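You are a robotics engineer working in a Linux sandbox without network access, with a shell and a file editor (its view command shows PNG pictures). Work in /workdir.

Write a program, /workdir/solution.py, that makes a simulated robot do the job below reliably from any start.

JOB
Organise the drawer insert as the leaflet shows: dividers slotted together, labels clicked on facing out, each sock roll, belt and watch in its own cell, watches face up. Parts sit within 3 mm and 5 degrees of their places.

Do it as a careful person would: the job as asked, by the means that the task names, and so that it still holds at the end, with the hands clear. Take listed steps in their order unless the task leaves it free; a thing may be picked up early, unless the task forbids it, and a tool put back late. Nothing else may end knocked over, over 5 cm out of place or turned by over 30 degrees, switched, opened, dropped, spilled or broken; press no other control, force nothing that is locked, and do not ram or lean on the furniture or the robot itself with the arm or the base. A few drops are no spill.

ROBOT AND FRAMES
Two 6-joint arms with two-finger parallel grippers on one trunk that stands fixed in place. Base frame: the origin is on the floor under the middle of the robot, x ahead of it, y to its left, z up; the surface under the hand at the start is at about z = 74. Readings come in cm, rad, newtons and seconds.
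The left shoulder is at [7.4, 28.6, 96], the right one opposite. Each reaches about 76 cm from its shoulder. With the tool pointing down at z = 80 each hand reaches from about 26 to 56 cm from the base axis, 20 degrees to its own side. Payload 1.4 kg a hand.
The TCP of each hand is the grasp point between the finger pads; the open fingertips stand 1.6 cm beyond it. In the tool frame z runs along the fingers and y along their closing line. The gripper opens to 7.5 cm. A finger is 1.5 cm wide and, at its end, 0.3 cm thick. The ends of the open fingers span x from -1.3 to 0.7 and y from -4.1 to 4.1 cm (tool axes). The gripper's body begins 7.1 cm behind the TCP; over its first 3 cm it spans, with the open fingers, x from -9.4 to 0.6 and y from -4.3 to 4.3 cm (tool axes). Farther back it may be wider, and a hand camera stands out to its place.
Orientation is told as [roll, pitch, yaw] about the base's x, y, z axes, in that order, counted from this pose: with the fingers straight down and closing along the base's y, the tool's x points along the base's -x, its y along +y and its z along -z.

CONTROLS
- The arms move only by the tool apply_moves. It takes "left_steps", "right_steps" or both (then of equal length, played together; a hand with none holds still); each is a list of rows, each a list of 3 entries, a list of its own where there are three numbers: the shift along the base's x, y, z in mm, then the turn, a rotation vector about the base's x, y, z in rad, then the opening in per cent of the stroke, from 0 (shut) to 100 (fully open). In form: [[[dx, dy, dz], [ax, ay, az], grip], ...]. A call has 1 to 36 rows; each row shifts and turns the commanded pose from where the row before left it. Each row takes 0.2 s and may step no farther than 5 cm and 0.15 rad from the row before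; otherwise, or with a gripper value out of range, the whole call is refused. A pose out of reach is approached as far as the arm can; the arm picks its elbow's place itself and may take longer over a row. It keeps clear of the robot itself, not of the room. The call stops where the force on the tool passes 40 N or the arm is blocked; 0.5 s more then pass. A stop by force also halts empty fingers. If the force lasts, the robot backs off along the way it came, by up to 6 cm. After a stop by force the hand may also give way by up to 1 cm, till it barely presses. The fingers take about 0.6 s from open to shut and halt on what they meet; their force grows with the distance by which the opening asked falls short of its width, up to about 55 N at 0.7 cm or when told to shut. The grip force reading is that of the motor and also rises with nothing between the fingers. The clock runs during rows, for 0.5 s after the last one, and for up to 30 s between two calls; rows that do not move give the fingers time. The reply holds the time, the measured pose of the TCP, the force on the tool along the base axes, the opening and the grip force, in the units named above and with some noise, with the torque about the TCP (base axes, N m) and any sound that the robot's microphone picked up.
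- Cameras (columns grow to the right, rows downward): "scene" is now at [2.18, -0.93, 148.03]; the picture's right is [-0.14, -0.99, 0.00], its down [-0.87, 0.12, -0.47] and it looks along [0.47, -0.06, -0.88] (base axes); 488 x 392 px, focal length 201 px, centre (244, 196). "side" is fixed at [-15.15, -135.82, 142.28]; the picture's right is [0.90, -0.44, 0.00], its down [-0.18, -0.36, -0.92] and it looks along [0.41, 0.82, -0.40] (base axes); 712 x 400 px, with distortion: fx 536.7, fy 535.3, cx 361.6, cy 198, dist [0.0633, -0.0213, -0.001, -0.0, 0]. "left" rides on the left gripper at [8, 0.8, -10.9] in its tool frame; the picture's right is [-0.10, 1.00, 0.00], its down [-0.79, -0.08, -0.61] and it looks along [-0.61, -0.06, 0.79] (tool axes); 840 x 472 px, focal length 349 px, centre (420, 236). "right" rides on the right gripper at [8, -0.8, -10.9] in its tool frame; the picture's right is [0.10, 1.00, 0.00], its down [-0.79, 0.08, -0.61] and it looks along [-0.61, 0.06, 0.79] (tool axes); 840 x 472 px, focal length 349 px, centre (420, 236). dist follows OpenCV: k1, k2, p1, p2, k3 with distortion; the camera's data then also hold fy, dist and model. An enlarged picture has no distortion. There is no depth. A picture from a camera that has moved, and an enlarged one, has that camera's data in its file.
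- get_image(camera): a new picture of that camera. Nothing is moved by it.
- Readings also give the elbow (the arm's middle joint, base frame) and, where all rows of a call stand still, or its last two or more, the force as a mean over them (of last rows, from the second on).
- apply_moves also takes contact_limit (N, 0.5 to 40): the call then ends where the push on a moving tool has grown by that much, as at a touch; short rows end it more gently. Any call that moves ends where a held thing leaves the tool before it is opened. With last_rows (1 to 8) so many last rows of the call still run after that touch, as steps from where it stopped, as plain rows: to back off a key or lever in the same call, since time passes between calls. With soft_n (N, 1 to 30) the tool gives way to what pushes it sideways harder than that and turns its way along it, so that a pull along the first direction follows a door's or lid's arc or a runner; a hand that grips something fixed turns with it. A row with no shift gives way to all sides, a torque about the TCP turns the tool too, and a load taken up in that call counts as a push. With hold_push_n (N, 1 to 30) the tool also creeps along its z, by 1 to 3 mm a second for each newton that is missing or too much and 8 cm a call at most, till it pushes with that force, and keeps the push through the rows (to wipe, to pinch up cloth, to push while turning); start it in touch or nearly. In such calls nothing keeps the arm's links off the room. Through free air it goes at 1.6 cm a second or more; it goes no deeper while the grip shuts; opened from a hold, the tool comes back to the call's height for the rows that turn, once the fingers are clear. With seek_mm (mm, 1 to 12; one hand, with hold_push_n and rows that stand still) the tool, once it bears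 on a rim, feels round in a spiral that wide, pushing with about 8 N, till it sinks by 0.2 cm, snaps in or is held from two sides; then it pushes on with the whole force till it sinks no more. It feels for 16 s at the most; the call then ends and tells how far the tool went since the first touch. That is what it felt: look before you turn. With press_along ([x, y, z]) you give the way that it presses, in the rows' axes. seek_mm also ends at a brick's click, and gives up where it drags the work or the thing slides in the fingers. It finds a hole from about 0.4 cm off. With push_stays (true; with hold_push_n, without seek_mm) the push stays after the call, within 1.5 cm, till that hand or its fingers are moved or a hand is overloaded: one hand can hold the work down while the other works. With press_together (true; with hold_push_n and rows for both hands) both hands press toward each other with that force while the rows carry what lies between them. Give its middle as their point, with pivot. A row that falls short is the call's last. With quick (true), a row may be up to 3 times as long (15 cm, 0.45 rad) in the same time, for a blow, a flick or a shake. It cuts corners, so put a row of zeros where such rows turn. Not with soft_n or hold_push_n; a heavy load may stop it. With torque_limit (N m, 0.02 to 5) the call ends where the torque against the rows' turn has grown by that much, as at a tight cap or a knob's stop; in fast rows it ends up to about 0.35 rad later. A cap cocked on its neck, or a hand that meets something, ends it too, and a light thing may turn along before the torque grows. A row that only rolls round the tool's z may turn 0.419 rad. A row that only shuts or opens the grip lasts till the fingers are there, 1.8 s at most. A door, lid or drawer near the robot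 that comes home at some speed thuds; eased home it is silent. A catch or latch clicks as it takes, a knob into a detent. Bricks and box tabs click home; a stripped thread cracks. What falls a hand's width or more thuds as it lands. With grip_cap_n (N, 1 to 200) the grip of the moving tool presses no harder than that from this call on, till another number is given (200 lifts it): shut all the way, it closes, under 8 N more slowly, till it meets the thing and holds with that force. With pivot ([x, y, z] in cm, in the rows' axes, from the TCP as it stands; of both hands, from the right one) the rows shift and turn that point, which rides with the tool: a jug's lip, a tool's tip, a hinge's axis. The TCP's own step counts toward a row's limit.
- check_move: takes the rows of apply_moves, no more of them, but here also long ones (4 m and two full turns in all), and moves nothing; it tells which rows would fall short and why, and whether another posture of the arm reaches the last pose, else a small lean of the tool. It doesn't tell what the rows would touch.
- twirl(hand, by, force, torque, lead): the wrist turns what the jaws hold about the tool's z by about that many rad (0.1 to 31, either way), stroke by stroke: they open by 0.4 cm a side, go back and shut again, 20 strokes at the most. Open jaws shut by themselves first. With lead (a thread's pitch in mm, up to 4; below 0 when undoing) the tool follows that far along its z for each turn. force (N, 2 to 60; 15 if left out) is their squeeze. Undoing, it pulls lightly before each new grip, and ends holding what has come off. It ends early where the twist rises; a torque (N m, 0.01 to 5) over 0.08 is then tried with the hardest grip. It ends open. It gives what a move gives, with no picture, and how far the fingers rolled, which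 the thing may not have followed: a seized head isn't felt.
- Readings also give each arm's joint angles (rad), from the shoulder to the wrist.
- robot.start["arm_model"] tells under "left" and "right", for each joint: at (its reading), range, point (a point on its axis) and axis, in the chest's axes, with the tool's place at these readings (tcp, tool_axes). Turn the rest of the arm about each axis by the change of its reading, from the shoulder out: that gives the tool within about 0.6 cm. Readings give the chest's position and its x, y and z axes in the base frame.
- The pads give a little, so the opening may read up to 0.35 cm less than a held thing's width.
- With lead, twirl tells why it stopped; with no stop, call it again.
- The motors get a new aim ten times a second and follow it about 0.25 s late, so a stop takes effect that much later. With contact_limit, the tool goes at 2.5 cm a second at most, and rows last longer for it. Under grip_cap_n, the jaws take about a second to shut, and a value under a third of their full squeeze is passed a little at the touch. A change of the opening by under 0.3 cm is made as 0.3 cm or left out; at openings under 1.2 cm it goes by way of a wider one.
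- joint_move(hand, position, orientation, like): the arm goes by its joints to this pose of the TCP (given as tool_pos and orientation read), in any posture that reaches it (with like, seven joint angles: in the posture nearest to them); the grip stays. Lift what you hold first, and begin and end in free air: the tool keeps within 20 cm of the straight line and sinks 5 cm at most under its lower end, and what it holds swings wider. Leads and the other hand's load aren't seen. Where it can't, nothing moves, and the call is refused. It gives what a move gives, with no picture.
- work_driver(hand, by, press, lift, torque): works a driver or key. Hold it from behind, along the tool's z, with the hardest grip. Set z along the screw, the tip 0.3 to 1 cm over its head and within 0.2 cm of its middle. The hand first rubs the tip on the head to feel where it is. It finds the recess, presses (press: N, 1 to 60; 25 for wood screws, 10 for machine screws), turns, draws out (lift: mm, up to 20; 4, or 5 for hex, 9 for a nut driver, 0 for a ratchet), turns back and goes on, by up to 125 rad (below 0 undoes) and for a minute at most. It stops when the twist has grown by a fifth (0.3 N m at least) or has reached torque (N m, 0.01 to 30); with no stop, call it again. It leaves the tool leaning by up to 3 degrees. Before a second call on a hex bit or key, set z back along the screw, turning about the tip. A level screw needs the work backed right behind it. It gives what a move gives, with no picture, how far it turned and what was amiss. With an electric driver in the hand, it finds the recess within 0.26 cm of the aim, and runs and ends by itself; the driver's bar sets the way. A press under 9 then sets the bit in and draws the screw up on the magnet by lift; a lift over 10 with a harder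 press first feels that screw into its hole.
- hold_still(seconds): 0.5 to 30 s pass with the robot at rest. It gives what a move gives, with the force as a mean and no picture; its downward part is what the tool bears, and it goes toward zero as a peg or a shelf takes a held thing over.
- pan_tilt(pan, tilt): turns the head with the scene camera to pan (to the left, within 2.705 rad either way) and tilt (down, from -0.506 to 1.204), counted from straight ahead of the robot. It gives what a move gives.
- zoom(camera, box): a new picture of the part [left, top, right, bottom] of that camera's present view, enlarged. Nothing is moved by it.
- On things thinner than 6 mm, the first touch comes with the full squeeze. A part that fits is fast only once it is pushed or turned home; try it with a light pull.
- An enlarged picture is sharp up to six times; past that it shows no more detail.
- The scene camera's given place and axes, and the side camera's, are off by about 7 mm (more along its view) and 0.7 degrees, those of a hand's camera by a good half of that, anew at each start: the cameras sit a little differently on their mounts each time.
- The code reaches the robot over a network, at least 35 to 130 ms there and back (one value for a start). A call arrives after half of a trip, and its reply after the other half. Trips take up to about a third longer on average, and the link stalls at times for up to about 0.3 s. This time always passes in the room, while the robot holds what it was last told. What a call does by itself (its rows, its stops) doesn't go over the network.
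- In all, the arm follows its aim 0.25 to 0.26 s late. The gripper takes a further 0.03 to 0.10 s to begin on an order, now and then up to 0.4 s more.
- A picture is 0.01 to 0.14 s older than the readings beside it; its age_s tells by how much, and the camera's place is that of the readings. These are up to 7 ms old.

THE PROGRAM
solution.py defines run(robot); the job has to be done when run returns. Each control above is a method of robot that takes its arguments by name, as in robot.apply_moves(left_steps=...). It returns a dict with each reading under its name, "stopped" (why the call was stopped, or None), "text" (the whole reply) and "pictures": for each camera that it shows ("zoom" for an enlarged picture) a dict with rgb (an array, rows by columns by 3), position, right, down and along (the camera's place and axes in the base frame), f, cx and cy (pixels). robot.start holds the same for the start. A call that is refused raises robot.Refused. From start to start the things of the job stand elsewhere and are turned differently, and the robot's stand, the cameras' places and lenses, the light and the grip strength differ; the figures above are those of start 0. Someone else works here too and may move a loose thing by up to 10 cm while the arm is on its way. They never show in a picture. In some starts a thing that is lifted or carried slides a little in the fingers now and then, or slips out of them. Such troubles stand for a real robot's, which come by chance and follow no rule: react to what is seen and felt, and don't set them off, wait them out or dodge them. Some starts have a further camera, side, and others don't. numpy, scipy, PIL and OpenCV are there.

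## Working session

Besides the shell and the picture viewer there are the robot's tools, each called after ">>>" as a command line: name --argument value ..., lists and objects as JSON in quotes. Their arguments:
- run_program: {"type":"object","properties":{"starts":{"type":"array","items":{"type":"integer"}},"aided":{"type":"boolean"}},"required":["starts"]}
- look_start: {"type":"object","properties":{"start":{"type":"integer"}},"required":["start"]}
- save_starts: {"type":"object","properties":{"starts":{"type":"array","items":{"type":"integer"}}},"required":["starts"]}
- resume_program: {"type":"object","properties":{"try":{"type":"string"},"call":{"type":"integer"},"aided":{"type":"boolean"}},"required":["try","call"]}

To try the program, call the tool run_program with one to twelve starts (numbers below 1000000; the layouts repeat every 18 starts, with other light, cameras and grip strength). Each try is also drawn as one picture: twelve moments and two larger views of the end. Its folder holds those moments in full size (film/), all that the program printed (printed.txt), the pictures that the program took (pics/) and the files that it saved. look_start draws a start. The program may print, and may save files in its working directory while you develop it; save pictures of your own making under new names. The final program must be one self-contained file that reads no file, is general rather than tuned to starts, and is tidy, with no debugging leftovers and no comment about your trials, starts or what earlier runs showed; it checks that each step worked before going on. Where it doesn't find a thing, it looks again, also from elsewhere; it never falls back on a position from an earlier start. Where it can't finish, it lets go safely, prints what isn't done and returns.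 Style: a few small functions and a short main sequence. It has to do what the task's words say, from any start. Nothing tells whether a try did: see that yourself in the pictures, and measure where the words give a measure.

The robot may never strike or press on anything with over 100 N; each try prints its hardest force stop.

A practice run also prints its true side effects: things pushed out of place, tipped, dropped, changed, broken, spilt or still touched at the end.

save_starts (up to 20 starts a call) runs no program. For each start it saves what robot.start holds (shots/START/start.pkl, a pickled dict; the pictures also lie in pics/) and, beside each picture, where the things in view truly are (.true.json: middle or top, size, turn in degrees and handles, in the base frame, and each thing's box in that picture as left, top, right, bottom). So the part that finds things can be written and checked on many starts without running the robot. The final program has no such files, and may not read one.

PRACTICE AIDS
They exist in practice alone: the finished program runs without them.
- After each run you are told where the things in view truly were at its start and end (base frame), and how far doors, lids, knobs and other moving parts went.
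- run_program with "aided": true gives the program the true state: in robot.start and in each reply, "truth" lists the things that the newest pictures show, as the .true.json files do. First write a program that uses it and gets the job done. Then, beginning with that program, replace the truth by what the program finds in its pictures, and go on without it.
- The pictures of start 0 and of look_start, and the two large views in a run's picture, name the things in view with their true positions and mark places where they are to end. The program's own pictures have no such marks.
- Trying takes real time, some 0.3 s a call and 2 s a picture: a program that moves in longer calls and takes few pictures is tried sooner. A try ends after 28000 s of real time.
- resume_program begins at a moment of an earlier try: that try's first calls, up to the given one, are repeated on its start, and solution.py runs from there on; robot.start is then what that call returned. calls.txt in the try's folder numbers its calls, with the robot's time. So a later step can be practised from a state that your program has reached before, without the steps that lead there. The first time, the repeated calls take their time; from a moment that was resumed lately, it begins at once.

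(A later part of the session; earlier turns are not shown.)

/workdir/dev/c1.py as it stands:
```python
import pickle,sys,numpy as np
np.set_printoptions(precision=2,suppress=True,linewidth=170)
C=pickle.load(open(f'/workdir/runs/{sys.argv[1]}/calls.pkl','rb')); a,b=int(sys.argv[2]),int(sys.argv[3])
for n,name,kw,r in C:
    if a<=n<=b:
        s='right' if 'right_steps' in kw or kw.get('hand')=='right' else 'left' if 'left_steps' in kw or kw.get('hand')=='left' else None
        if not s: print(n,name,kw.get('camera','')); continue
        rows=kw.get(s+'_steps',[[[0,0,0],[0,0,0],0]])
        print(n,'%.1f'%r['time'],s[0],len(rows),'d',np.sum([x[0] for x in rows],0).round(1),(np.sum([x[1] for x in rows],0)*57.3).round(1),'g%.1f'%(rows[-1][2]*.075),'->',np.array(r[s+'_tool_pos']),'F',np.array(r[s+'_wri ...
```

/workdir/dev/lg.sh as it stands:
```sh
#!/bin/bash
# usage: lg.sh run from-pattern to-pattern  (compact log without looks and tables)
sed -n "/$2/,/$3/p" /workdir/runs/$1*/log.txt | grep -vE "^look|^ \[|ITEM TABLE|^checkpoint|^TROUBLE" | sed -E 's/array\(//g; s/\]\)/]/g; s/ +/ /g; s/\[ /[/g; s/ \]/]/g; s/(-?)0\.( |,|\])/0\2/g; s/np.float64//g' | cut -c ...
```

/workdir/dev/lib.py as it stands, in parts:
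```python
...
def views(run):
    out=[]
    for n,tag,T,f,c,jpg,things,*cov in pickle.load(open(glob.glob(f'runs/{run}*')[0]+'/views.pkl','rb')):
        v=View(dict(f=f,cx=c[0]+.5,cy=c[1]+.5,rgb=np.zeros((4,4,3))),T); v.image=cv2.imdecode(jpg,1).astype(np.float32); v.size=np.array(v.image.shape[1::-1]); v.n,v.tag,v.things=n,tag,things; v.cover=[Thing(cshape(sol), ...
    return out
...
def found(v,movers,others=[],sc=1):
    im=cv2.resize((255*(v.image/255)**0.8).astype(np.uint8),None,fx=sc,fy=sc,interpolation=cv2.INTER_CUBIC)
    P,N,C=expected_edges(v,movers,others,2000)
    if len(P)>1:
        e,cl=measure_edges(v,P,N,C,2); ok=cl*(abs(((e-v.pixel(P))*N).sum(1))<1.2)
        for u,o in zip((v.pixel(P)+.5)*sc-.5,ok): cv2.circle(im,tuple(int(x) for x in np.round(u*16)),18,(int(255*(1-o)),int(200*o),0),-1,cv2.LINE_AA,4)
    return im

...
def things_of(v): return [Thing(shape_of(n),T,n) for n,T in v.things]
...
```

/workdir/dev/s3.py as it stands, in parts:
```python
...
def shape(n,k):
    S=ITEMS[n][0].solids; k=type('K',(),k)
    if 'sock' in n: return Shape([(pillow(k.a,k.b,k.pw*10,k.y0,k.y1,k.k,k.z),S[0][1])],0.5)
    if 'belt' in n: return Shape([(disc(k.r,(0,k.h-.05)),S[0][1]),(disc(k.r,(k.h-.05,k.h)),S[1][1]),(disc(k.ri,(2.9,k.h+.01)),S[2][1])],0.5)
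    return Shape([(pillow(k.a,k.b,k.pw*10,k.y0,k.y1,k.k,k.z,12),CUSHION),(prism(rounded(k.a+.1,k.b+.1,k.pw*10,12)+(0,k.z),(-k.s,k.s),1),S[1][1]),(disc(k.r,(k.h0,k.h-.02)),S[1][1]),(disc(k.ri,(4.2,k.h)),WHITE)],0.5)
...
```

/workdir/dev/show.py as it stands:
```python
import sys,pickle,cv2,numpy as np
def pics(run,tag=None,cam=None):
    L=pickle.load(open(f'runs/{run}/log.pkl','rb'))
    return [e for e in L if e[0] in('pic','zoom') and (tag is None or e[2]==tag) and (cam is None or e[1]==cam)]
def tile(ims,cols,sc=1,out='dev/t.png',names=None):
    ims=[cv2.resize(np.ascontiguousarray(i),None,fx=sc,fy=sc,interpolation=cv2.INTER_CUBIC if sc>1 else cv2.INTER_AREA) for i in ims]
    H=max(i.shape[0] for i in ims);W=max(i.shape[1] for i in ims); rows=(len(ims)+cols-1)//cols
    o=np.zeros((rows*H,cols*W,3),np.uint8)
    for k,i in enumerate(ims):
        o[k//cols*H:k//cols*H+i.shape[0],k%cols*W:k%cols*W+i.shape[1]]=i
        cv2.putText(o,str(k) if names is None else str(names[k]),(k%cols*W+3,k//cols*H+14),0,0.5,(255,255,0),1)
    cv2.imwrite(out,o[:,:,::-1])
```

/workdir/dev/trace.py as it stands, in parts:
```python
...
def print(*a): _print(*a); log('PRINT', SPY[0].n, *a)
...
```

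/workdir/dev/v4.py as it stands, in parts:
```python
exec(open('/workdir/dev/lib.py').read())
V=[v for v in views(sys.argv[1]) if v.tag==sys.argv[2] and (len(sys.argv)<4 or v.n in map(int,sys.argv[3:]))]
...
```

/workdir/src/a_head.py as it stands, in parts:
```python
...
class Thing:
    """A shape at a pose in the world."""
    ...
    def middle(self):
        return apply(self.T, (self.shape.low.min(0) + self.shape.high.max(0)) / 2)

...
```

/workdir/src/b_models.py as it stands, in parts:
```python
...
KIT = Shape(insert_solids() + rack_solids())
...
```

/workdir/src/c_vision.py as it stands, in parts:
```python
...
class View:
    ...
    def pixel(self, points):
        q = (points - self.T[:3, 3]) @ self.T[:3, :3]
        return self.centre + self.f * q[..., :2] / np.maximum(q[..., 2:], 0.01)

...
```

```bash
cd /workdir && sed -n '/MOVE white sock 465/,/MOVE grey/p' runs/023_start21/log.txt | grep -E "^look|measure|set down" | cut -c1-130 | head -14; python dev/c1.py 023_start21 479 491 | cut -c1-200; grep "^look" runs/023_start21/log.txt | awk '$2>600 && $2<701' | cut -c1-70 | tail -12
```

```text
look 469 right share 0.61 at [ -8.12 -36.9   25.02] moved [-0.  0.  0.] [0.01 0.02 0.  ] t 0.1
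look 473 left share 0.68 at [  5.98 -22.28  10.98] moved [0. 0. 0.] [-0.  0. -0.] t 0.1
look 482 left share 0.73 at [ 8.   11.05 12.98] moved [ 0.02 -0.01  0.01] [-0.02 -0.03  0.  ] t 0.1
  measure white sock (0.42, array([ 0.4 , -0.07,  0.04]), array([-0.2, -1.1,  0. ])) (0.06, array([-2.88,  0.01,  0.88]), array([-
  set down [ 0.27 -0.    0.25] [ 0.01 -0.02  0.13]
look 491 left share 0.74 at [ 8.05 11.14 12.88] moved [ 0.02 -0.01  0.01] [-0.02 -0.03 -0.  ] t 0.1
look 501 right share 0.89 at [ -7.09 -30.75  15.96] moved [-0.    0.   -0.01] [-0.01  0.    0.  ] t 0.1
look 503 right share 0.99 at [ -6.7  -48.46  16.18] moved [-0.01  0.    0.  ] [-0.    0.02 -0.01] t 0.1
look 505 right share 0.98 at [  3.75 -48.76  16.18] moved [-0.   -0.01  0.01] [-0.02 -0.01 -0.01] t 0.1
look 507 right share 0.98 at [ 12.69 -48.43  16.24] moved [-0.    0.    0.01] [-0. -0.  0.] t 0.1
look 509 right share 0.91 at [ 13.64 -28.83  16.08] moved [ 0.   -0.   -0.01] [-0.01  0.02 -0.  ] t 0.1
look 511 right share 0.87 at [  5.1  -30.82  16.21] moved [-0.  0.  0.] [0. 0. 0.] t 0.1
look 516 right share 0.90 at [ -6.97 -30.77  16.07] moved [ 0. -0.  0.] [-0.   -0.02  0.  ] t 0.1
look 518 right share 0.98 at [ -6.67 -48.58  16.3 ] moved [0. 0. 0.] [-0.    0.01 -0.01] t 0.1
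479 1000.5 l 1 d [0. 0. 0.] [0. 0. 0.] g0.0 -> [ 45.46 -18.07  81.46] F [ 0. -0.  1.] w 5.51 17.8  
480 1003.3 l 11 d [ 2.7 -0.8 82.6] [-1.3 -1.   0. ] g0.0 -> [ 45.54 -17.78  87.37] F [ 0.  1. -3.] w 5.51 17.1  
481 1009.4 l 27 d [ 27.2 342.1   6.4] [ 2.6 -0.4 13.2] g0.0 -> [48.55 16.22 89.34] F [ 4. -2. -1.] w 5.51 16.7  
482 get_image left
483 zoom scene
484 zoom right
485 1012.7 l 9 d [ -6.8   4.9 -63.6] [1.5 3.1 0.9] g0.0 -> [47.97 16.54 84.09] F [0. 0. 1.] w 5.51 17.0  
486 1014.5 l 6 d [ -2.2  -4.  -19.7] [-0.  -0.1 -0.5] g0.0 -> [47.83 16.39 82.02] F [0. 0. 2.] w 5.51 16.8  
487 1015.5 l 2 d [ 5.  -2.4 16.9] [-0.9 -2.1 -0. ] g0.0 -> [47.86 16.46 82.16] F [ 3. -2. -3.] w 5.51 17.3  
488 1016.5 l 2 d [ 4.2 -1.5  5.2] [0. 0. 0.] g0.0 -> [48.16 16.26 82.61] F [-0.  1. -4.] w 5.51 17.0  
489 1017.7 l 3 d [0. 0. 0.] [0. 0. 0.] g6.1 -> [48.19 16.26 82.63] F [-0.  1. -3.] w 6.09 0.1  
490 1020.5 l 11 d [ 0.7 -0.3 63.5] [-0.1 -0.2  0. ] g6.1 -> [48.53 16.12 89.23] F [-1.  1. -3.] w 6.09 0.0  
491 get_image left
look 636 right share 0.74 at [  6.3  -39.36  10.09] moved [0.01 0.01 0
look 650 right share 0.67 at [-8.29 10.49 12.04] moved [-0.01 -0.02 -0
look 663 right share 0.69 at [-7.89 11.03  8.47] moved [ 0.02 -0.01  0
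look 671 right share 0.91 at [ -6.73 -30.96  16.09] moved [-0.  0.  0.
look 673 right share 0.98 at [ -6.55 -48.77  16.18] moved [-0. -0.  0.
look 675 right share 0.98 at [  3.7  -48.8   16.11] moved [0. 0. 0.] [
look 677 right share 0.99 at [ 12.63 -48.31  16.23] moved [-0.  0.  0.
look 679 right share 0.88 at [ 13.57 -28.56  16.29] moved [ 0. -0. -0.
look 681 right share 0.90 at [  4.92 -30.69  16.17] moved [-0.  0.  0.
look 685 right share 0.63 at [ -8.   -37.01  25.21] moved [0. 0. 0.] [
look 689 left share 0.61 at [ -1.85 -21.45   9.96] moved [-0.    0.01 
look 700 left share 0.19 at [ 7.8   4.17 11.1 ] moved [0. 0. 0.] [0. 0
```

```bash
cd /workdir && python dev/c1.py 023_start21 684 696 | cut -c1-200; cat > dev/v5.py <<'E'
exec(open('/workdir/dev/lib.py').read())
V=[v for v in views(sys.argv[1]) if v.n in map(int,sys.argv[2:])]
print([(v.n,v.tag) for v in V])
ims=[]
for v in V:
    th=[t for t in things_of(v) if 'divider' in t.name]
    im=found(v,[Thing(KIT)]+th,[t for t in things_of(v) if 'divider' not in t.name]); cv2.putText(im,str(v.n)+v.tag,(5,18),0,0.6,(255,255,0),2)
    ims.append(cv2.resize(im,(700,int(700*im.shape[0]/im.shape[1]))))
tile(ims,3)
E
python dev/v5.py 023_start21 685 689 702
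```

```text
684 1452.7 r 27 d [-11.6 -13.6  24.9] [ -6.  -42.   45.5] g0.0 -> [ 33.04 -30.86 100.29] F [ 3. -1.  1.] w 0.0 0.2  
685 get_image right
686 1454.2 l 1 d [0. 0. 0.] [0. 0. 0.] g6.1 -> [ 12.97  55.45 100.59] F [2. 2. 1.] w 6.09 0.1  
687 1462.0 l 36 d [ 339.5 -598.3 -130.7] [  -2.   -24.9 -140.9] g6.1 -> [47.2  -4.31 88.34] F [-10.   8.  -3.] w 6.09 0.1  
688 1465.0 l 12 d [-101.2 -129.5  -24.7] [ -3.5  -2.5 -21. ] g6.1 -> [ 37.11 -17.12  85.85] F [-3.  4. -0.] w 6.09 0.1  
689 get_image left
690 1467.4 l 7 d [ -3.8   4.  -39.9] [0.9 0.1 5.2] g6.1 -> [ 36.6  -17.27  82.52] F [-1.  0.  1.] w 6.09 0.1  
691 1469.2 l 6 d [ -0.1   0.7 -26.6] [ 0.1 -0.   0.1] g6.1 -> [ 36.55 -17.27  79.86] F [0. 0. 1.] w 6.09 0.0  
692 1470.2 l 2 d [ 0.4 -0.1  0.1] [-0.  -0.1  0. ] g6.1 -> [ 36.55 -17.27  79.85] F [0. 1. 2.] w 6.09 0.0  
693 1471.1 l 2 d [ 0.4 -0.2  0.1] [-0.  -0.1  0. ] g6.1 -> [ 36.53 -17.14  79.23] F [ 1. -1.  2.] w 6.09 0.1  
694 1472.3 l 3 d [ 1.  -6.5 24.6] [-2.  -0.4 -0.9] g6.1 -> [ 36.6  -17.26  79.93] F [-2.  1. -2.] w 6.09 0.0  
695 1473.3 l 2 d [ 0.1 -0.2  0.3] [-0. -0.  0.] g6.1 -> [ 36.6  -17.26  79.93] F [-2.  1. -1.] w 6.09 0.1  
696 1474.3 l 2 d [ 0.2 -0.3  0.5] [-0.1 -0.  -0. ] g6.1 -> [ 36.61 -17.27  79.95] F [-1.  0. -1.] w 6.09 0.0  
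[(685, 'look'), (689, 'look'), (689, 'refine'), (702, 'measure'), (702, 'measure'), (702, 'measure')]
```

View /workdir/dev/t.png

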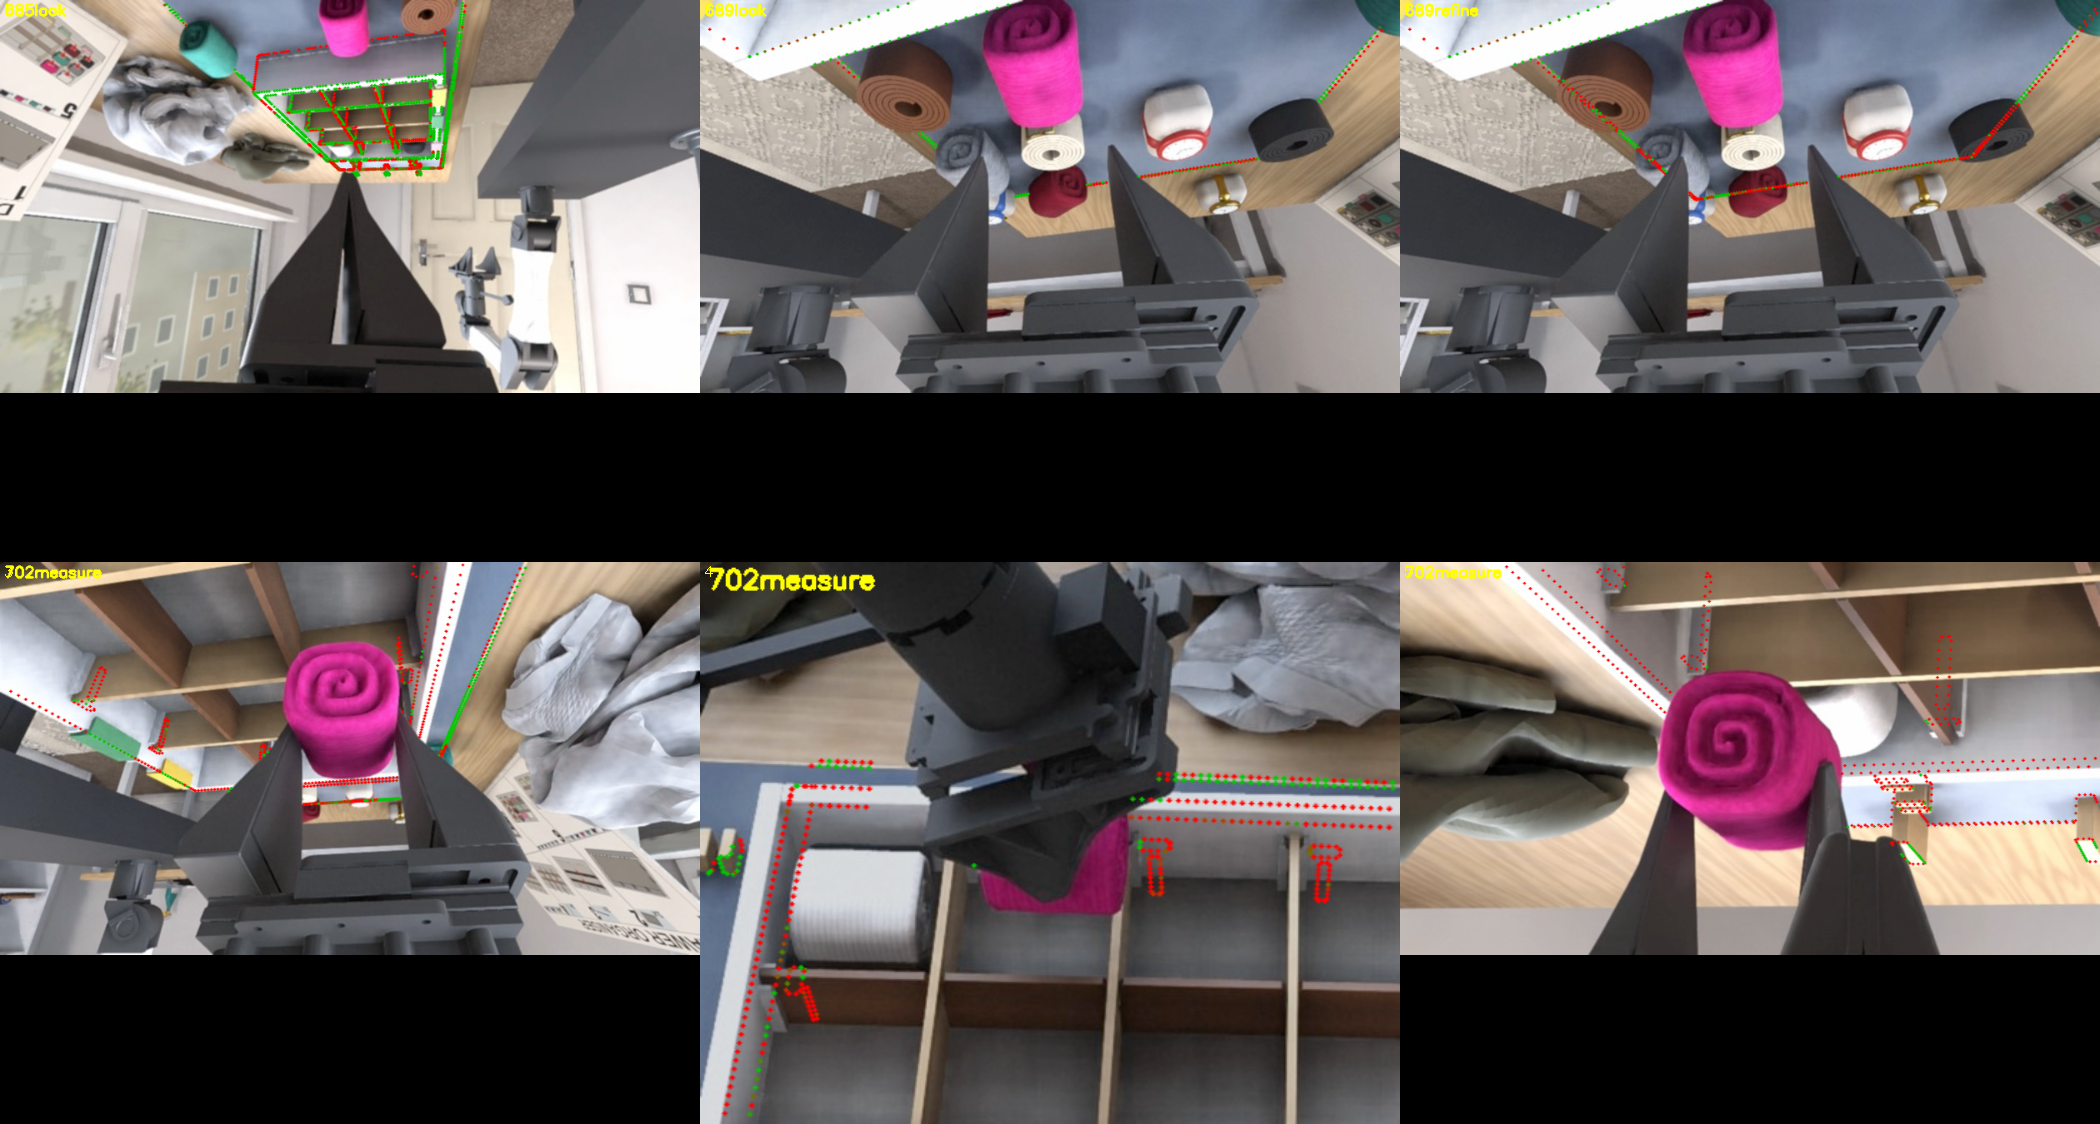

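```bash
cd /workdir && python - <<'E'
import pickle,numpy as np
np.set_printoptions(precision=2,suppress=True,linewidth=170)
C=pickle.load(open('runs/023_start21/calls.pkl','rb'))
for n,name,kw,r in C:
    if n in (699,481):
        rows=kw['left_steps']; print(np.cumsum([x[0] for x in rows],0).T/10); print(r['text'][:600])
E
```

```text
[[ 0.11  0.18  0.53  1.    1.57  2.2   2.86  3.52  4.16  4.72  5.2   5.56  5.79  5.89  5.85  5.7   5.44  5.1   4.7   4.28  3.87  3.49  3.17  2.92  2.77  2.72  2.72]
 [ 0.23  0.42  0.97  1.74  2.73  3.93  5.33  6.93  8.7  10.62 12.66 14.78 16.95 19.12 21.25 23.3  25.25 27.05 28.68 30.12 31.36 32.37 33.17 33.74 34.09 34.21 34.21]
 [-0.65 -0.64 -0.53 -0.39 -0.22 -0.03  0.18  0.39  0.6   0.79  0.97  1.12  1.23  1.3   1.34  1.34  1.3   1.24  1.16  1.06  0.95  0.85  0.77  0.7   0.66  0.64  0.64]]
time: 1009.4
left_tool_pos: [48.55, 16.22, 89.34]
left_orientation: [-0.164, -0.801, 0.228]
left_wrist_force: [4.0, -2.0, -0.8]
left_torque: [0.05, 0.05, 0.04]
left_width: 5.51
left_grasp_force: 16.7
left_joint angles: [0.374, 0.258, 0.0, 2.065, 0.042, 1.84, 0.421]
left_elbow: [14.09, 26.79, 121.5]
right_tool_pos: [32.89, -30.75, 100.11]
right_orientation: [-0.12, -0.74, 1.37]
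right_wrist_force: [2.1, -0.8, 1.7]
right_torque: [-0.01, 0.0, -0.02]
right_width: 0.0
right_grasp_force: 43.2
right_joint angles: [-0.333, -0.106, 0.0, 1.901, 1.306, 0.822, -1.641]
right_elbow: [5.21, -29.69, 122.3]
lef
[[-0.1   0.84  2.02  3.48  5.06  6.6   7.98  9.11  9.95 10.51 10.84 11.01 11.08 11.11 11.11]
 [ 1.34  2.01  3.49  5.5   7.97 10.79 13.8  16.85 19.75 22.34 24.49 26.09 27.08 27.41 27.41]
 [-1.21 -1.07 -0.99 -0.88 -0.75 -0.62 -0.5  -0.38 -0.28 -0.2  -0.15 -0.11 -0.08 -0.07 -0.07]]
time: 1482.6
left_tool_pos: [47.71, 9.66, 86.44]
left_orientation: [0.009, -0.485, -1.459]
left_wrist_force: [5.6, -2.1, 0.3]
left_torque: [0.07, 0.01, 0.0]
left_width: 4.73
left_grasp_force: 16.4
left_joint angles: [0.382, 0.656, 0.0, 1.417, 0.815, 1.154, -1.021]
left_elbow: [22.8, 23.2, 116.89]
right_tool_pos: [33.04, -30.86, 100.29]
right_orientation: [-0.129, -0.738, 1.389]
right_wrist_force: [2.9, 0.5, 1.1]
right_torque: [-0.04, 0.01, -0.03]
right_width: 0.0
right_grasp_force: 0.1
right_joint angles: [-0.335, -0.096, 0.0, 1.885, 1.319, 0.824, -1.66]
right_elbow: [5.51, -29.81, 122.29]
lef
```

```bash
cd /workdir && for s in 21 29 33; do echo == $s; dev/lg.sh 023_start$s "^kit" "found white sock" 170 | grep -A1 -E "picked" | grep -E "measure" | cut -c1-120; done; dev/lg.sh 023_start33 "MOVE left short" "XXXX" 150 | head -70
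```

```text
== 21
 measure back long divider (0.77, [-0.04, -0.08, -0.05], [0 , 0 , -0.2]) (0.66, [-0.04, -0.08, -0.05], [0 , 0 , -0.2])
 measure front long divider (0.75, [0.01, -0.09, -0.05], [-0.4, 0.2, -0.2]) (0.63, [0.02, -0.08, -0.06], [-0.2, 0.2, -0.
 measure right short divider (0.7, [0.02, 0.04, -0.05], [0.2, 0 , -0.4]) (0.6, [0.02, 0.04, -0.05], [0.2, 0 , -0.4])
 measure middle short divider (0.77, [0.02, 0.04, -0.1], [0.1, 0 , 0.1]) (0.67, [0.02, 0.05, -0.1], [0.1, 0.1, 0.1])
 measure left short divider (0.66, [0.02, 0.01, 0.09], [-0.1, -0.3, -0.1]) (0.56, [0.02, 0.01, 0.09], [-0.1, -0.3, 0])
 measure pink label (0.8, [-0.03, 0.06, 0.03], [-3.2, -1.4, -0.2])
 measure pink label (0.6, [-0.02, -0.05, 0], [-1.3, -0.1, -0.5]) (0.29, [-0.05, 0.92, 1.04], [14.2, 0.6, -1.3])
 measure green label (0.76, [0.02, 0.03, 0.04], [0 , 0.2, -0.7]) (0.67, [0.02, 0.03, 0.04], [0 , 0.2, -0.7])
 measure green label (0.5, [-0.05, -0.08, 0.12], [-0.8, -0.1, 0.9]) (0.38, [-0.05, 0.3 , -0.25], [-8.9, 0.1, 0.9])
 measure yellow label (0.58, [-0.05, -0.09, -0.09], [-1.3, -0.3, -0.1]) (0.48, [-0.06, -0.09, -0.1], [-1.3, -0.3, -0.2])
== 29
 measure back long divider (0.74, [-0.04, -0.11, -0.02], [-0.2, 0.1, 0.1]) (0.65, [-0.04, -0.12, -0.02], [-0.2, 0.1, 0.1
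 measure front long divider (0.75, [-0.03, -0.09, -0.04], [-0.3, 0.1, 0]) (0.65, [-0.03, -0.1 , -0.06], [-0.2, 0.1, 0.1]
 measure right short divider (0.68, [-0.04, -0.01, 0], [0.1, 0 , 0]) (0.58, [-0.04, 0 , 0], [0, 0, 0])
 measure middle short divider (0.7, [0.04, 0.03, -0.07], [0 , 0.1, 0.1]) (0.24, [-0.03, -0.02, -0.65], [0.2, 0 , 0])
 measure left short divider (0.69, [0.08, -0.01, 0.03], [0 , -0.1, 0.3]) (0.6, [0.08, -0.01, 0.03], [0 , -0.1, 0.3])
 measure green label (0.77, [0.08, -0.04, 0.13], [-0.5, -4.2, 0.3]) (0.67, [0.08, -0.04, 0.13], [-0.4, -4.2, 0.3])
 measure green label (0.83, [0.02, 0.02, 0.01], [0.9, -0.7, 0])
 measure green label (0.62, [-0.04, 0.06, 0.1], [-1.3, 0.2, 0.4]) (0.24, [-0.04, 1.42, -0.39], [-0.6, 0.9, 0.4])
 measure yellow label (0.76, [0.01, -0.03, 0.1], [0.3, 1.5, 0.4]) (0.55, [0.14, -0.01, 0.15], [0.7, 13.3, 0.7])
 measure yellow label (0.91, [-0.01, 0 , 0.06], [0 , 0.3, -0.3])
 measure yellow label (0.72, [-0.01, -0.01, -0.04], [-0.9, -0.8, 0.5]) (0.61, [-0.01, -0.01, -0.05], [-0.9, -0.8, 0.5])
 measure pink label (0.65, [0.03, -0.06, 0.06], [-0.6, 0.3, -0.2]) (0.56, [0.03, -0.06, 0.06], [-0.5, 0.3, -0.1])
 measure pink label (0.81, [0.04, 0.13, -0.77], [1.8, 0.6, 0.3])
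 measure pink label (0.46, [-0.06, 0.03, 0.1], [-0.9, -0.2, 0.6]) (0.33, [-0.08, 0.65, 0.32], [-11.2, -0.6, 0.1])
== 33
 measure back long divider (0.69, [-0.03, -0.08, -0.03], [-0.1, 0 , -0.1]) (0.38, [-0.04, -0.09, -0.22], [1. , 0 , -0.1]
 measure front long divider (0.74, [-0.02, -0.07, -0.03], [-0.3, 0.2, -0.1]) (0.65, [-0.02, -0.07, -0.03], [-0.3, 0.2, -
 measure right short divider (0.71, [0.06, 0.02, -0.1], [0.3, 0.2, 0]) (0.59, [0.06, 0.03, -0.1], [0.2, 0.2, -0.1])
 measure middle short divider (0.63, [0.07, 0.05, -0.08], [0.1, 0.1, -0.1]) (0.19, [-0.2 , -0.02, -0.89], [0.4, 0.3, -0.
 measure left short divider (0.65, [-0.03, 0.04, 0.07], [0 , -0.1, -0.2]) (0.55, [-0.03, 0.04, 0.07], [0 , -0.1, -0.2])
 measure green label (0.76, [-0.03, 0.07, -0.01], [-0.6, -0.2, -0.1]) (0.3, [-0.02, 1.63, 0.38], [4. , -0.2, 0])
 measure green label (0.67, [0.01, -0.13, 0.04], [-0.8, 0.5, -0.1]) (0.42, [0.01, 0.48, -0.15], [0 , 0.8, -0.2])
 measure pink label (0.42, [-0.06, -0.19, 0.1], [-2.1, 0.5, -0.3]) (0.21, [-0.09, 2.09, 1.42], [10.9, -0.9, 0.4])
 measure pink label (0.86, [0.01, 0.01, 0.1], [-1.9, 0.2, -0.4])
 measure pink label (0.5, [0 , -0.04, 0.01], [-0.3, 0.7, -0.5]) (0.1, [0.04, 0.97, 0.75], [-24. , -0.9, -1.1])
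MOVE left short divider 214 left 0.4 from [2. 35.7 2.] [yaw -0 lean 10] to [0 7.5 2.8] [yaw -0 lean 10] slot_divider t 357.3
 measure left short divider (0.73, [0.04, -0.01, 0.1], [0.1, 0.1, 0]) (0.63, [-0.54, -0.01, 0.1], [0.1, 0.1, 0.1])
 picked 223 width 0.32 of 0.4 force 56.5 [-0.06 0.08 -0.06]
 measure left short divider (0.65, [-0.03, 0.04, 0.07], [0 , -0.1, -0.2]) (0.55, [-0.03, 0.04, 0.07], [0 , -0.1, -0.2])
 slotted [0.01 0.06 0.89 0.01 0.06 0.98]
 measure left short divider (0.6, [-0.11, 0.02, 0.07], [-0.1, 0.1, 0.1]) (0.5, [-0.1 , 0.02, 0.07], [-0.1, 0.1, 0.1])
 leads pink label [(14, [9., 45.]), (15, [5., -22.]), (3, [-4., -22.]), (4, [110, -46.]), (5, [105., -43.])]
 fit_label [(-0.2, 0.27), (-0.28, 0.21), (-0.11, 0.38)]
 located pink label 0.38 ([7.56, 44.55, 0.77], [-0.14, -0.36, -0.92], [-0.83, -0.47, 0.31])
 leads pink label [(11, [8., 45.])]
 leads pink label [(8, [8., 44.])]
 leads pink label [(10, [8., 45.])]
 leads pink label []
 leads pink label []
 leads pink label [(7, [7., -23.]), (23, [206., -167.]), (11, [211., -114.]), (11, [194., -99.]), (11, [210, -180])]
 leads pink label []
 leads pink label [(15, [5., -23.]), (2, [-3., -21.]), (2, [5., -31.])]
PRINT 286 pink label: it was not found
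 leads pink label [(14, [9., 45.]), (13, [5., -23.]), (3, [-4., -22.]), (4, [110, -46.]), (5, [105., -44.])]
 fit_label [(-0.11, 0.37), (0.11, 0.59), (-0.11, 0.38)]
 located pink label 0.59 ([8.67, 45.27, 0.61], [0 , 0.25, 0.97], [0.83, 0.54, -0.14])
MOVE pink label 301 left 4.4 from [8.67 45.27 0.61] [yaw 35 lean 31] to [2. 28. 1.02] [yaw 90 lean 13] set_down t 529.8
 confirm 0.43 [0.05 0.05 -0.06] [0.16 -0.89 -0.3]
PRINT 304 pink label: it is not where it was
 fit_label [(0.13, 0.56), (-0.08, 0.36), (0.02, 0.46), (0.2, 0.57)]
 located pink label 0.57 ([8.71, 45.28, 0.61], [-0.01, 0.24, 0.97], [0.83, 0.54, -0.13])
MOVE pink label 314 left 4.4 from [8.71 45.28 0.61] [yaw 35 lean 32] to [2. 28. 1.02] [yaw 90 lean 13] set_down t 556.9
 confirm 0.43 [0.04 0.05 -0.07] [-0.05 -0.14 0.01]
PRINT 317 pink label: it is not where it was
 fit_label [(-0.04, 0.42), (0.09, 0.55), (-0.14, 0.33), (0.16, 0.55)]
 located pink label 0.55 ([8.7 , 45.29, 0.61], [-0.01, 0.24, 0.97], [0.83, 0.54, -0.13])
MOVE pink label 327 left 4.4 from [8.7 45.29 0.61] [yaw 35 lean 32] to [2. 28. 1.02] [yaw 90 lean 13] set_down t 585.6
 confirm 0.44 [0.02 0.04 -0.05] [-0.13 -0.61 -0.33]
PRINT 330 pink label: it is not where it was
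 fit_label [(0.13, 0.56), (-0.05, 0.38), (0.02, 0.46), (0.18, 0.56)]
 located pink label 0.56 ([8.7 , 45.29, 0.61], [-0.01, 0.24, 0.97], [0.83, 0.54, -0.13])
 leads green label [(16, [-15., 42.])]
 fit_label [(0.35, 0.66), (0.02, 0.41), (-0.03, 0.37)]
 located green label 0.66 ([-15.51, 42.81, 0.77], [-0.31, -0.01, 0.95], [0.05, 1. , 0.03])
MOVE green label 355 left 4.4 from [-15.51 42.81 0.77] [yaw 86 lean -40] to [-8.3 15.5 6.7] [yaw -90 lean 52] hang_label t 663.4
 confirm 0.8 [0.01 0 -0.04] [-1.42 0.23 -0.33]
 picked 369 width 4.3 of 4.4 force 56.7 [-0.15 -0.01 0.17]
 measure green label (0.76, [-0.03, 0.07, -0.01], [-0.6, -0.2, -0.1]) (0.3, [-0.02, 1.63, 0.38], [4. , -0.2, 0])
 straddle [-0.17 0.09 0] [-0.13 0.38 -0.28]
 fit_label [(-0.14, 0.31), (0.12, 0.57), (0.33, 0.78), (0.39, 0.78)]
 located green label 0.78 ([-8.49, 15.53, 6.02], [0 , 1. , -0.02], [0.01, 0.02, 1.])
MOVE green label 396 left 1.68 from [-8.49 15.53 6.02] [yaw -0 lean 7] to [-12.5 -3.75 6.] [yaw -90 lean 7] click_label t 737.4
 confirm 0.87 [0.03 -0.01 0.01] [0.65 0.08 -0.03]
 picked 404 width 1.61 of 1.68 force 56.5 [0.19 -0.01 -0.04]
 measure green label (0.67, [0.01, -0.13, 0.04], [-0.8, 0.5, -0.1]) (0.42, [0.01, 0.48, -0.15], [0 , 0.8, -0.2])
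 straddle [0.02 0.08 -0.29] [0 0.17 -0.27]
 press 5 [-0.01 0.09 0.05] [-0.01 0.28 -0.18] [1.1, -0.7, 7.0] 
 press 11 [-0.07 0.08 -0.04] [-0.01 0.39 -0.21] [-1.2, 0.8, 13.3] 
# 422 apply_moves ['snap']
 press 17 [-0.1 0.04 -0.21] [0.09 0.46 -0.24] [0.7, -0.5, 18.9] snap
 leads yellow label []
 leads yellow label [(4, [-5., 48.]), (3, [-6., 47.]), (2, [16., 41.])]
 located yellow label 0.0 0.0
 leads yellow label [(10, [-13., 46.]), (7, [-3., 46.]), (12, [-25., 49.]), (4, [-6., 46.]), (3, [-9., 46.])]
 located yellow label 0.0 0.0
 leads yellow label [(2, [16., 41.]), (10, [100, -238.]), (3, [103., -232.])]
 leads yellow label [(20, [-16., 27.])]
 located yellow label 0.0 0.0
 leads yellow label []
 leads yellow label [(7, [0, 7.]), (4, [7., 7.]), (2, [1., 0]), (20, [175., 36.])]
 located yellow label 0.0 0.0
 leads yellow label []
 leads yellow label [(7, [-17., -18.]), (5, [-9., -1.]), (5, [21., -17.]), (2, [22., -21.]), (10, [-23., 9.])]
PRINT 476 yellow label: it was not found
 leads yellow label []
```

```bash
cd /workdir && ls runs/023_start33/pics | sed -n '1,400p' | grep png | tr '\n' ' ' | cut -c1-1500; python - <<'E'
exec(open('/workdir/dev/lib.py').read())
V=views('023_start33')
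print([(v.n,v.tag) for v in V if 250<v.n<480 and v.tag!='look'])
E
```

```text
000_left.png 000_right.png 000_scene.png 000_side.png 005_scene.png 006_zoom.png 007_zoom.png 008_zoom.png 012_right.png 015_right.png 018_right.png 020_right.png 023_right.png 026_right.png 029_right.png 036_left.png 039_left.png 042_left.png 046_left.png 050_left.png 052_left.png 055_left.png 058_left.png 062_right.png 066_left.png 067_zoom.png 068_zoom.png 082_left.png 083_zoom.png 084_zoom.png 1000_left.png 1002_left.png 1004_left.png 1006_left.png 1008_left.png 1010_left.png 1012_left.png 1014_left.png 1017_left.png 1019_left.png 1021_left.png 1023_left.png 1028_zoom.png 1029_zoom.png 102_left.png 1032_right.png 1034_left.png 1036_left.png 1038_left.png 103_zoom.png 1040_left.png 1042_left.png 1044_left.png 1046_left.png 1049_left.png 104_zoom.png 1051_left.png 1053_left.png 1055_left.png 1057_left.png 1059_left.png 1061_left.png 1063_left.png 1065_left.png 1068_left.png 1071_left.png 1074_left.png 1077_left.png 1079_left.png 1081_left.png 1083_left.png 1085_left.png 1087_left.png 1089_left.png 1092_left.png 1097_left.png 1099_left.png 1102_left.png 1105_left.png 1119_left.png 1120_zoom.png 1121_zoom.png 1131_left.png 1134_left.png 1137_left.png 1141_left.png 1156_left.png 1157_zoom.png 1158_zoom.png 1174_left.png 1177_left.png 1179_left.png 1183_left.png 1190_left.png 1191_zoom.png 1192_zoom.png 1206_zoom.png 1207_zoom.png 1210_right.png 1213_left.png 1215_left.png 1217_left.png 1219_left.png 1221_left.png 1223_left.png 1225_left.png 1228_left.png 1230_left.png 1232_lef
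[(255, 'measure'), (255, 'measure'), (255, 'measure'), (270, 'pink label'), (270, 'pink label'), (270, 'pink label'), (301, 'pink label'), (301, 'pink label'), (301, 'pink label'), (304, 'confirm'), (314, 'pink label'), (314, 'pink label'), (314, 'pink label'), (317, 'confirm'), (327, 'pink label'), (327, 'pink label'), (327, 'pink label'), (330, 'confirm'), (340, 'pink label'), (340, 'pink label'), (340, 'pink label'), (355, 'green label'), (355, 'green label'), (355, 'green label'), (358, 'confirm'), (375, 'measure'), (375, 'measure'), (375, 'measure'), (396, 'green label'), (396, 'green label'), (396, 'green label'), (400, 'confirm'), (409, 'measure'), (409, 'measure'), (409, 'measure'), (443, 'yellow label'), (443, 'yellow label'), (443, 'yellow label'), (451, 'yellow label'), (451, 'yellow label'), (451, 'yellow label'), (461, 'yellow label'), (461, 'yellow label'), (461, 'yellow label'), (472, 'yellow label'), (472, 'yellow label'), (472, 'yellow label')]
```

```bash
cd /workdir && ls runs/023_start33/pics | grep png | awk -F_ '$1>420 && $1<445' | tr '\n' ' '; python - <<'E'
exec(open('/workdir/dev/lib.py').read())
import glob
V=views('023_start33')
ims=[]
for n in (301,304):
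  for v in [v for v in V if v.n==n and v.tag!='look']:
    th=things_of(v); im=found(v,th,[Thing(KIT)],3); c=(v.pixel(th[0].middle())*3).astype(int)
    ims.append(im[max(0,c[1]-200):c[1]+200,max(0,c[0]-250):c[0]+250])
P=sorted([p for p in glob.glob('runs/023_start33/pics/*.png') if 425<int(p.split('/')[-1].split('_')[0])<444])
for p in P[:5]:
    im=cv2.imread(p)[:,:,::-1]; ims.append(cv2.resize(im,(640,int(640*im.shape[0]/im.shape[1]))))
tile(ims,3)
E
```

```text
436_left.png 438_left.png 442_left.png 
```

View /workdir/dev/t.png

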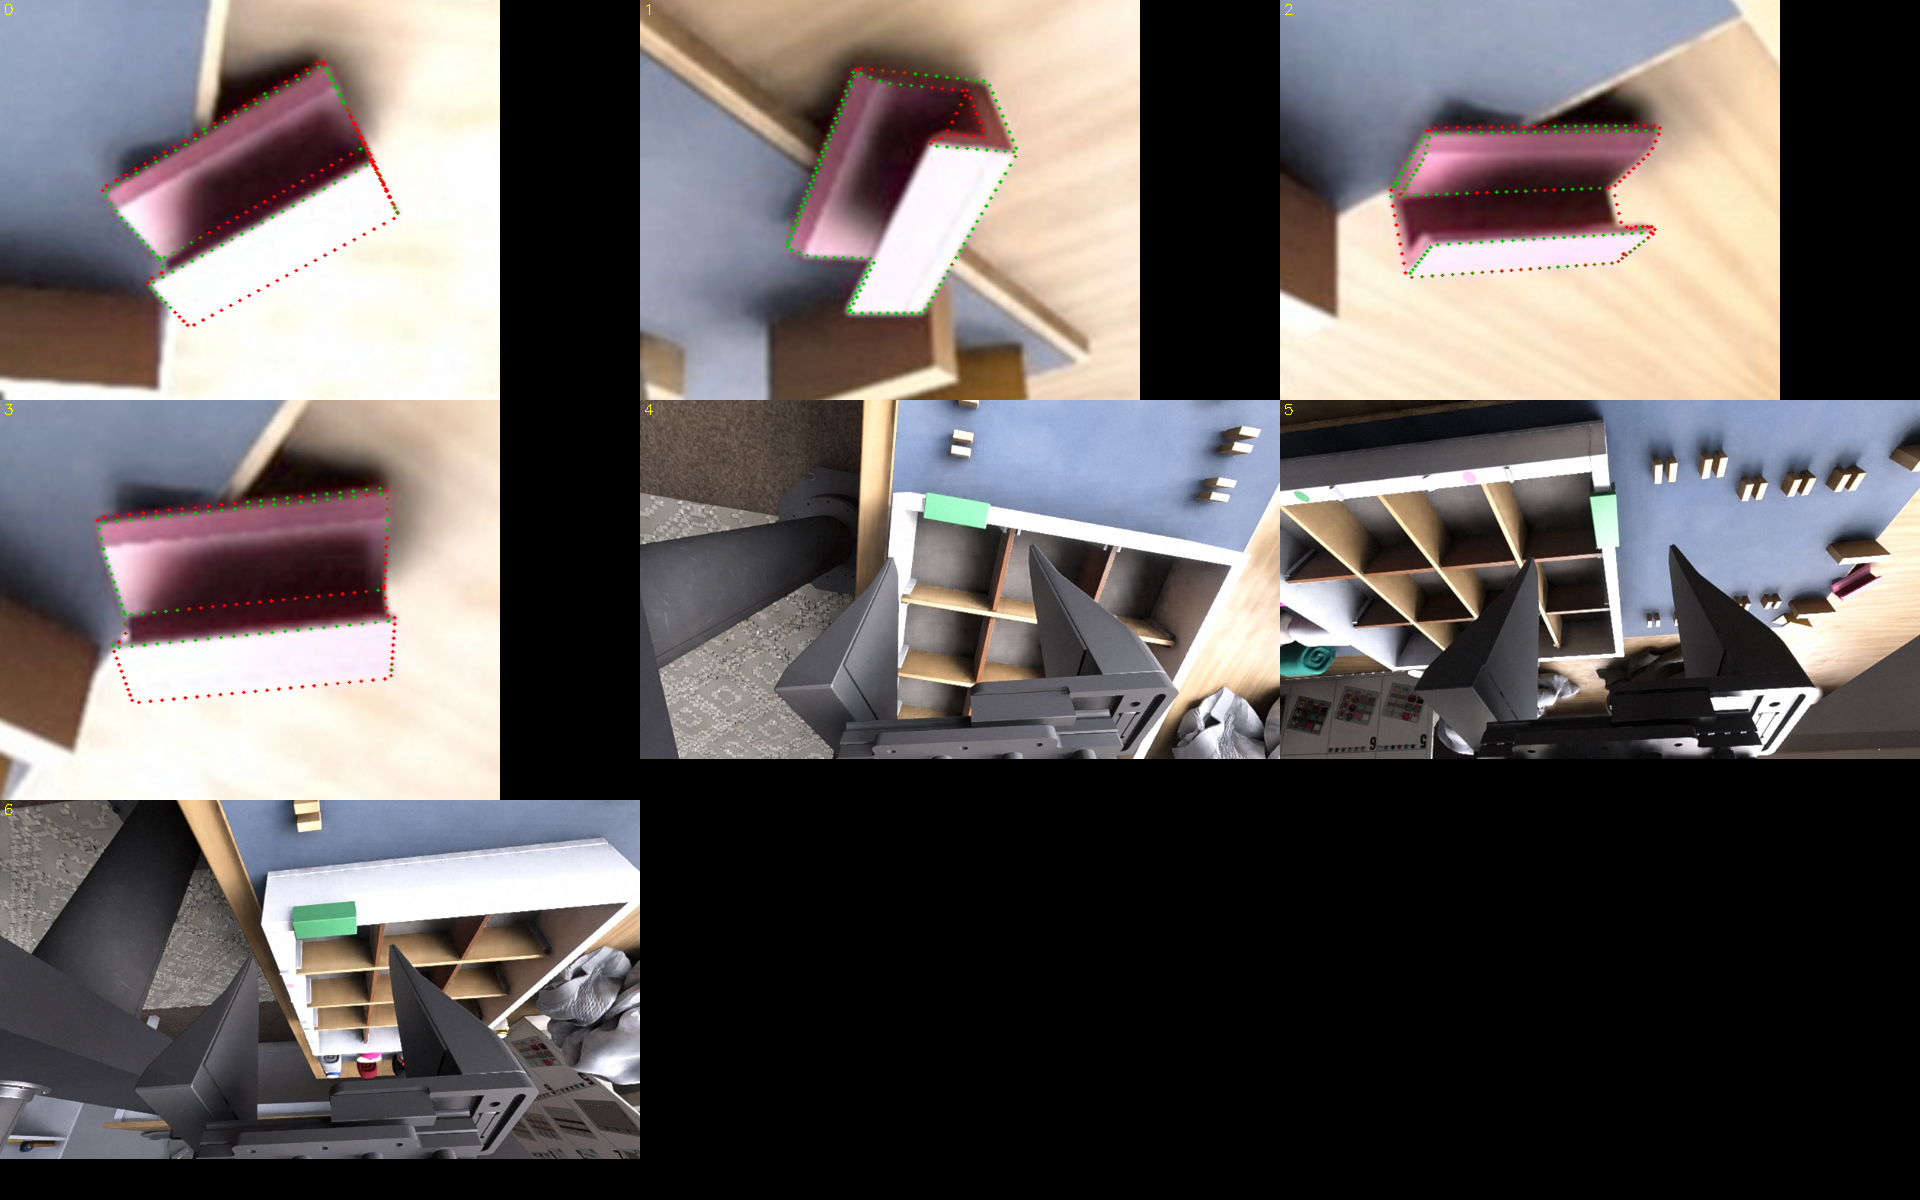

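```bash
cd /workdir && ls runs/023_start33/pics | grep png | awk -F_ '$1>455 && $1<520' | tr '\n' ' '; python - <<'E'
exec(open('/workdir/dev/lib.py').read())
import glob
P=sorted([p for p in glob.glob('runs/023_start33/pics/*.png') if 480<int(p.split('/')[-1].split('_')[0])<520])
print(P)
ims=[]
Z=[p for p in P if 'zoom' in p]
for p in Z[:1]+[p for p in P if 'left' in p][:7]+['runs/023_start33/pics/000_scene.png']:
    im=cv2.imread(p)[:,:,::-1]; ims.append(cv2.resize(im,(640,int(640*im.shape[0]/im.shape[1]))))
tile(ims,3)
E
```

```text
476_zoom.png 477_zoom.png 480_right.png 483_left.png 486_left.png 489_left.png 491_left.png 493_left.png 495_left.png 497_left.png 499_left.png 501_left.png 504_left.png 506_left.png 508_left.png 510_left.png 512_left.png 514_left.png 516_left.png 519_left.png ['runs/023_start33/pics/483_left.png', 'runs/023_start33/pics/486_left.png', 'runs/023_start33/pics/489_left.png', 'runs/023_start33/pics/491_left.png', 'runs/023_start33/pics/493_left.png', 'runs/023_start33/pics/495_left.png', 'runs/023_start33/pics/497_left.png', 'runs/023_start33/pics/499_left.png', 'runs/023_start33/pics/501_left.png', 'runs/023_start33/pics/504_left.png', 'runs/023_start33/pics/506_left.png', 'runs/023_start33/pics/508_left.png', 'runs/023_start33/pics/510_left.png', 'runs/023_start33/pics/512_left.png', 'runs/023_start33/pics/514_left.png', 'runs/023_start33/pics/516_left.png', 'runs/023_start33/pics/519_left.png']
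```

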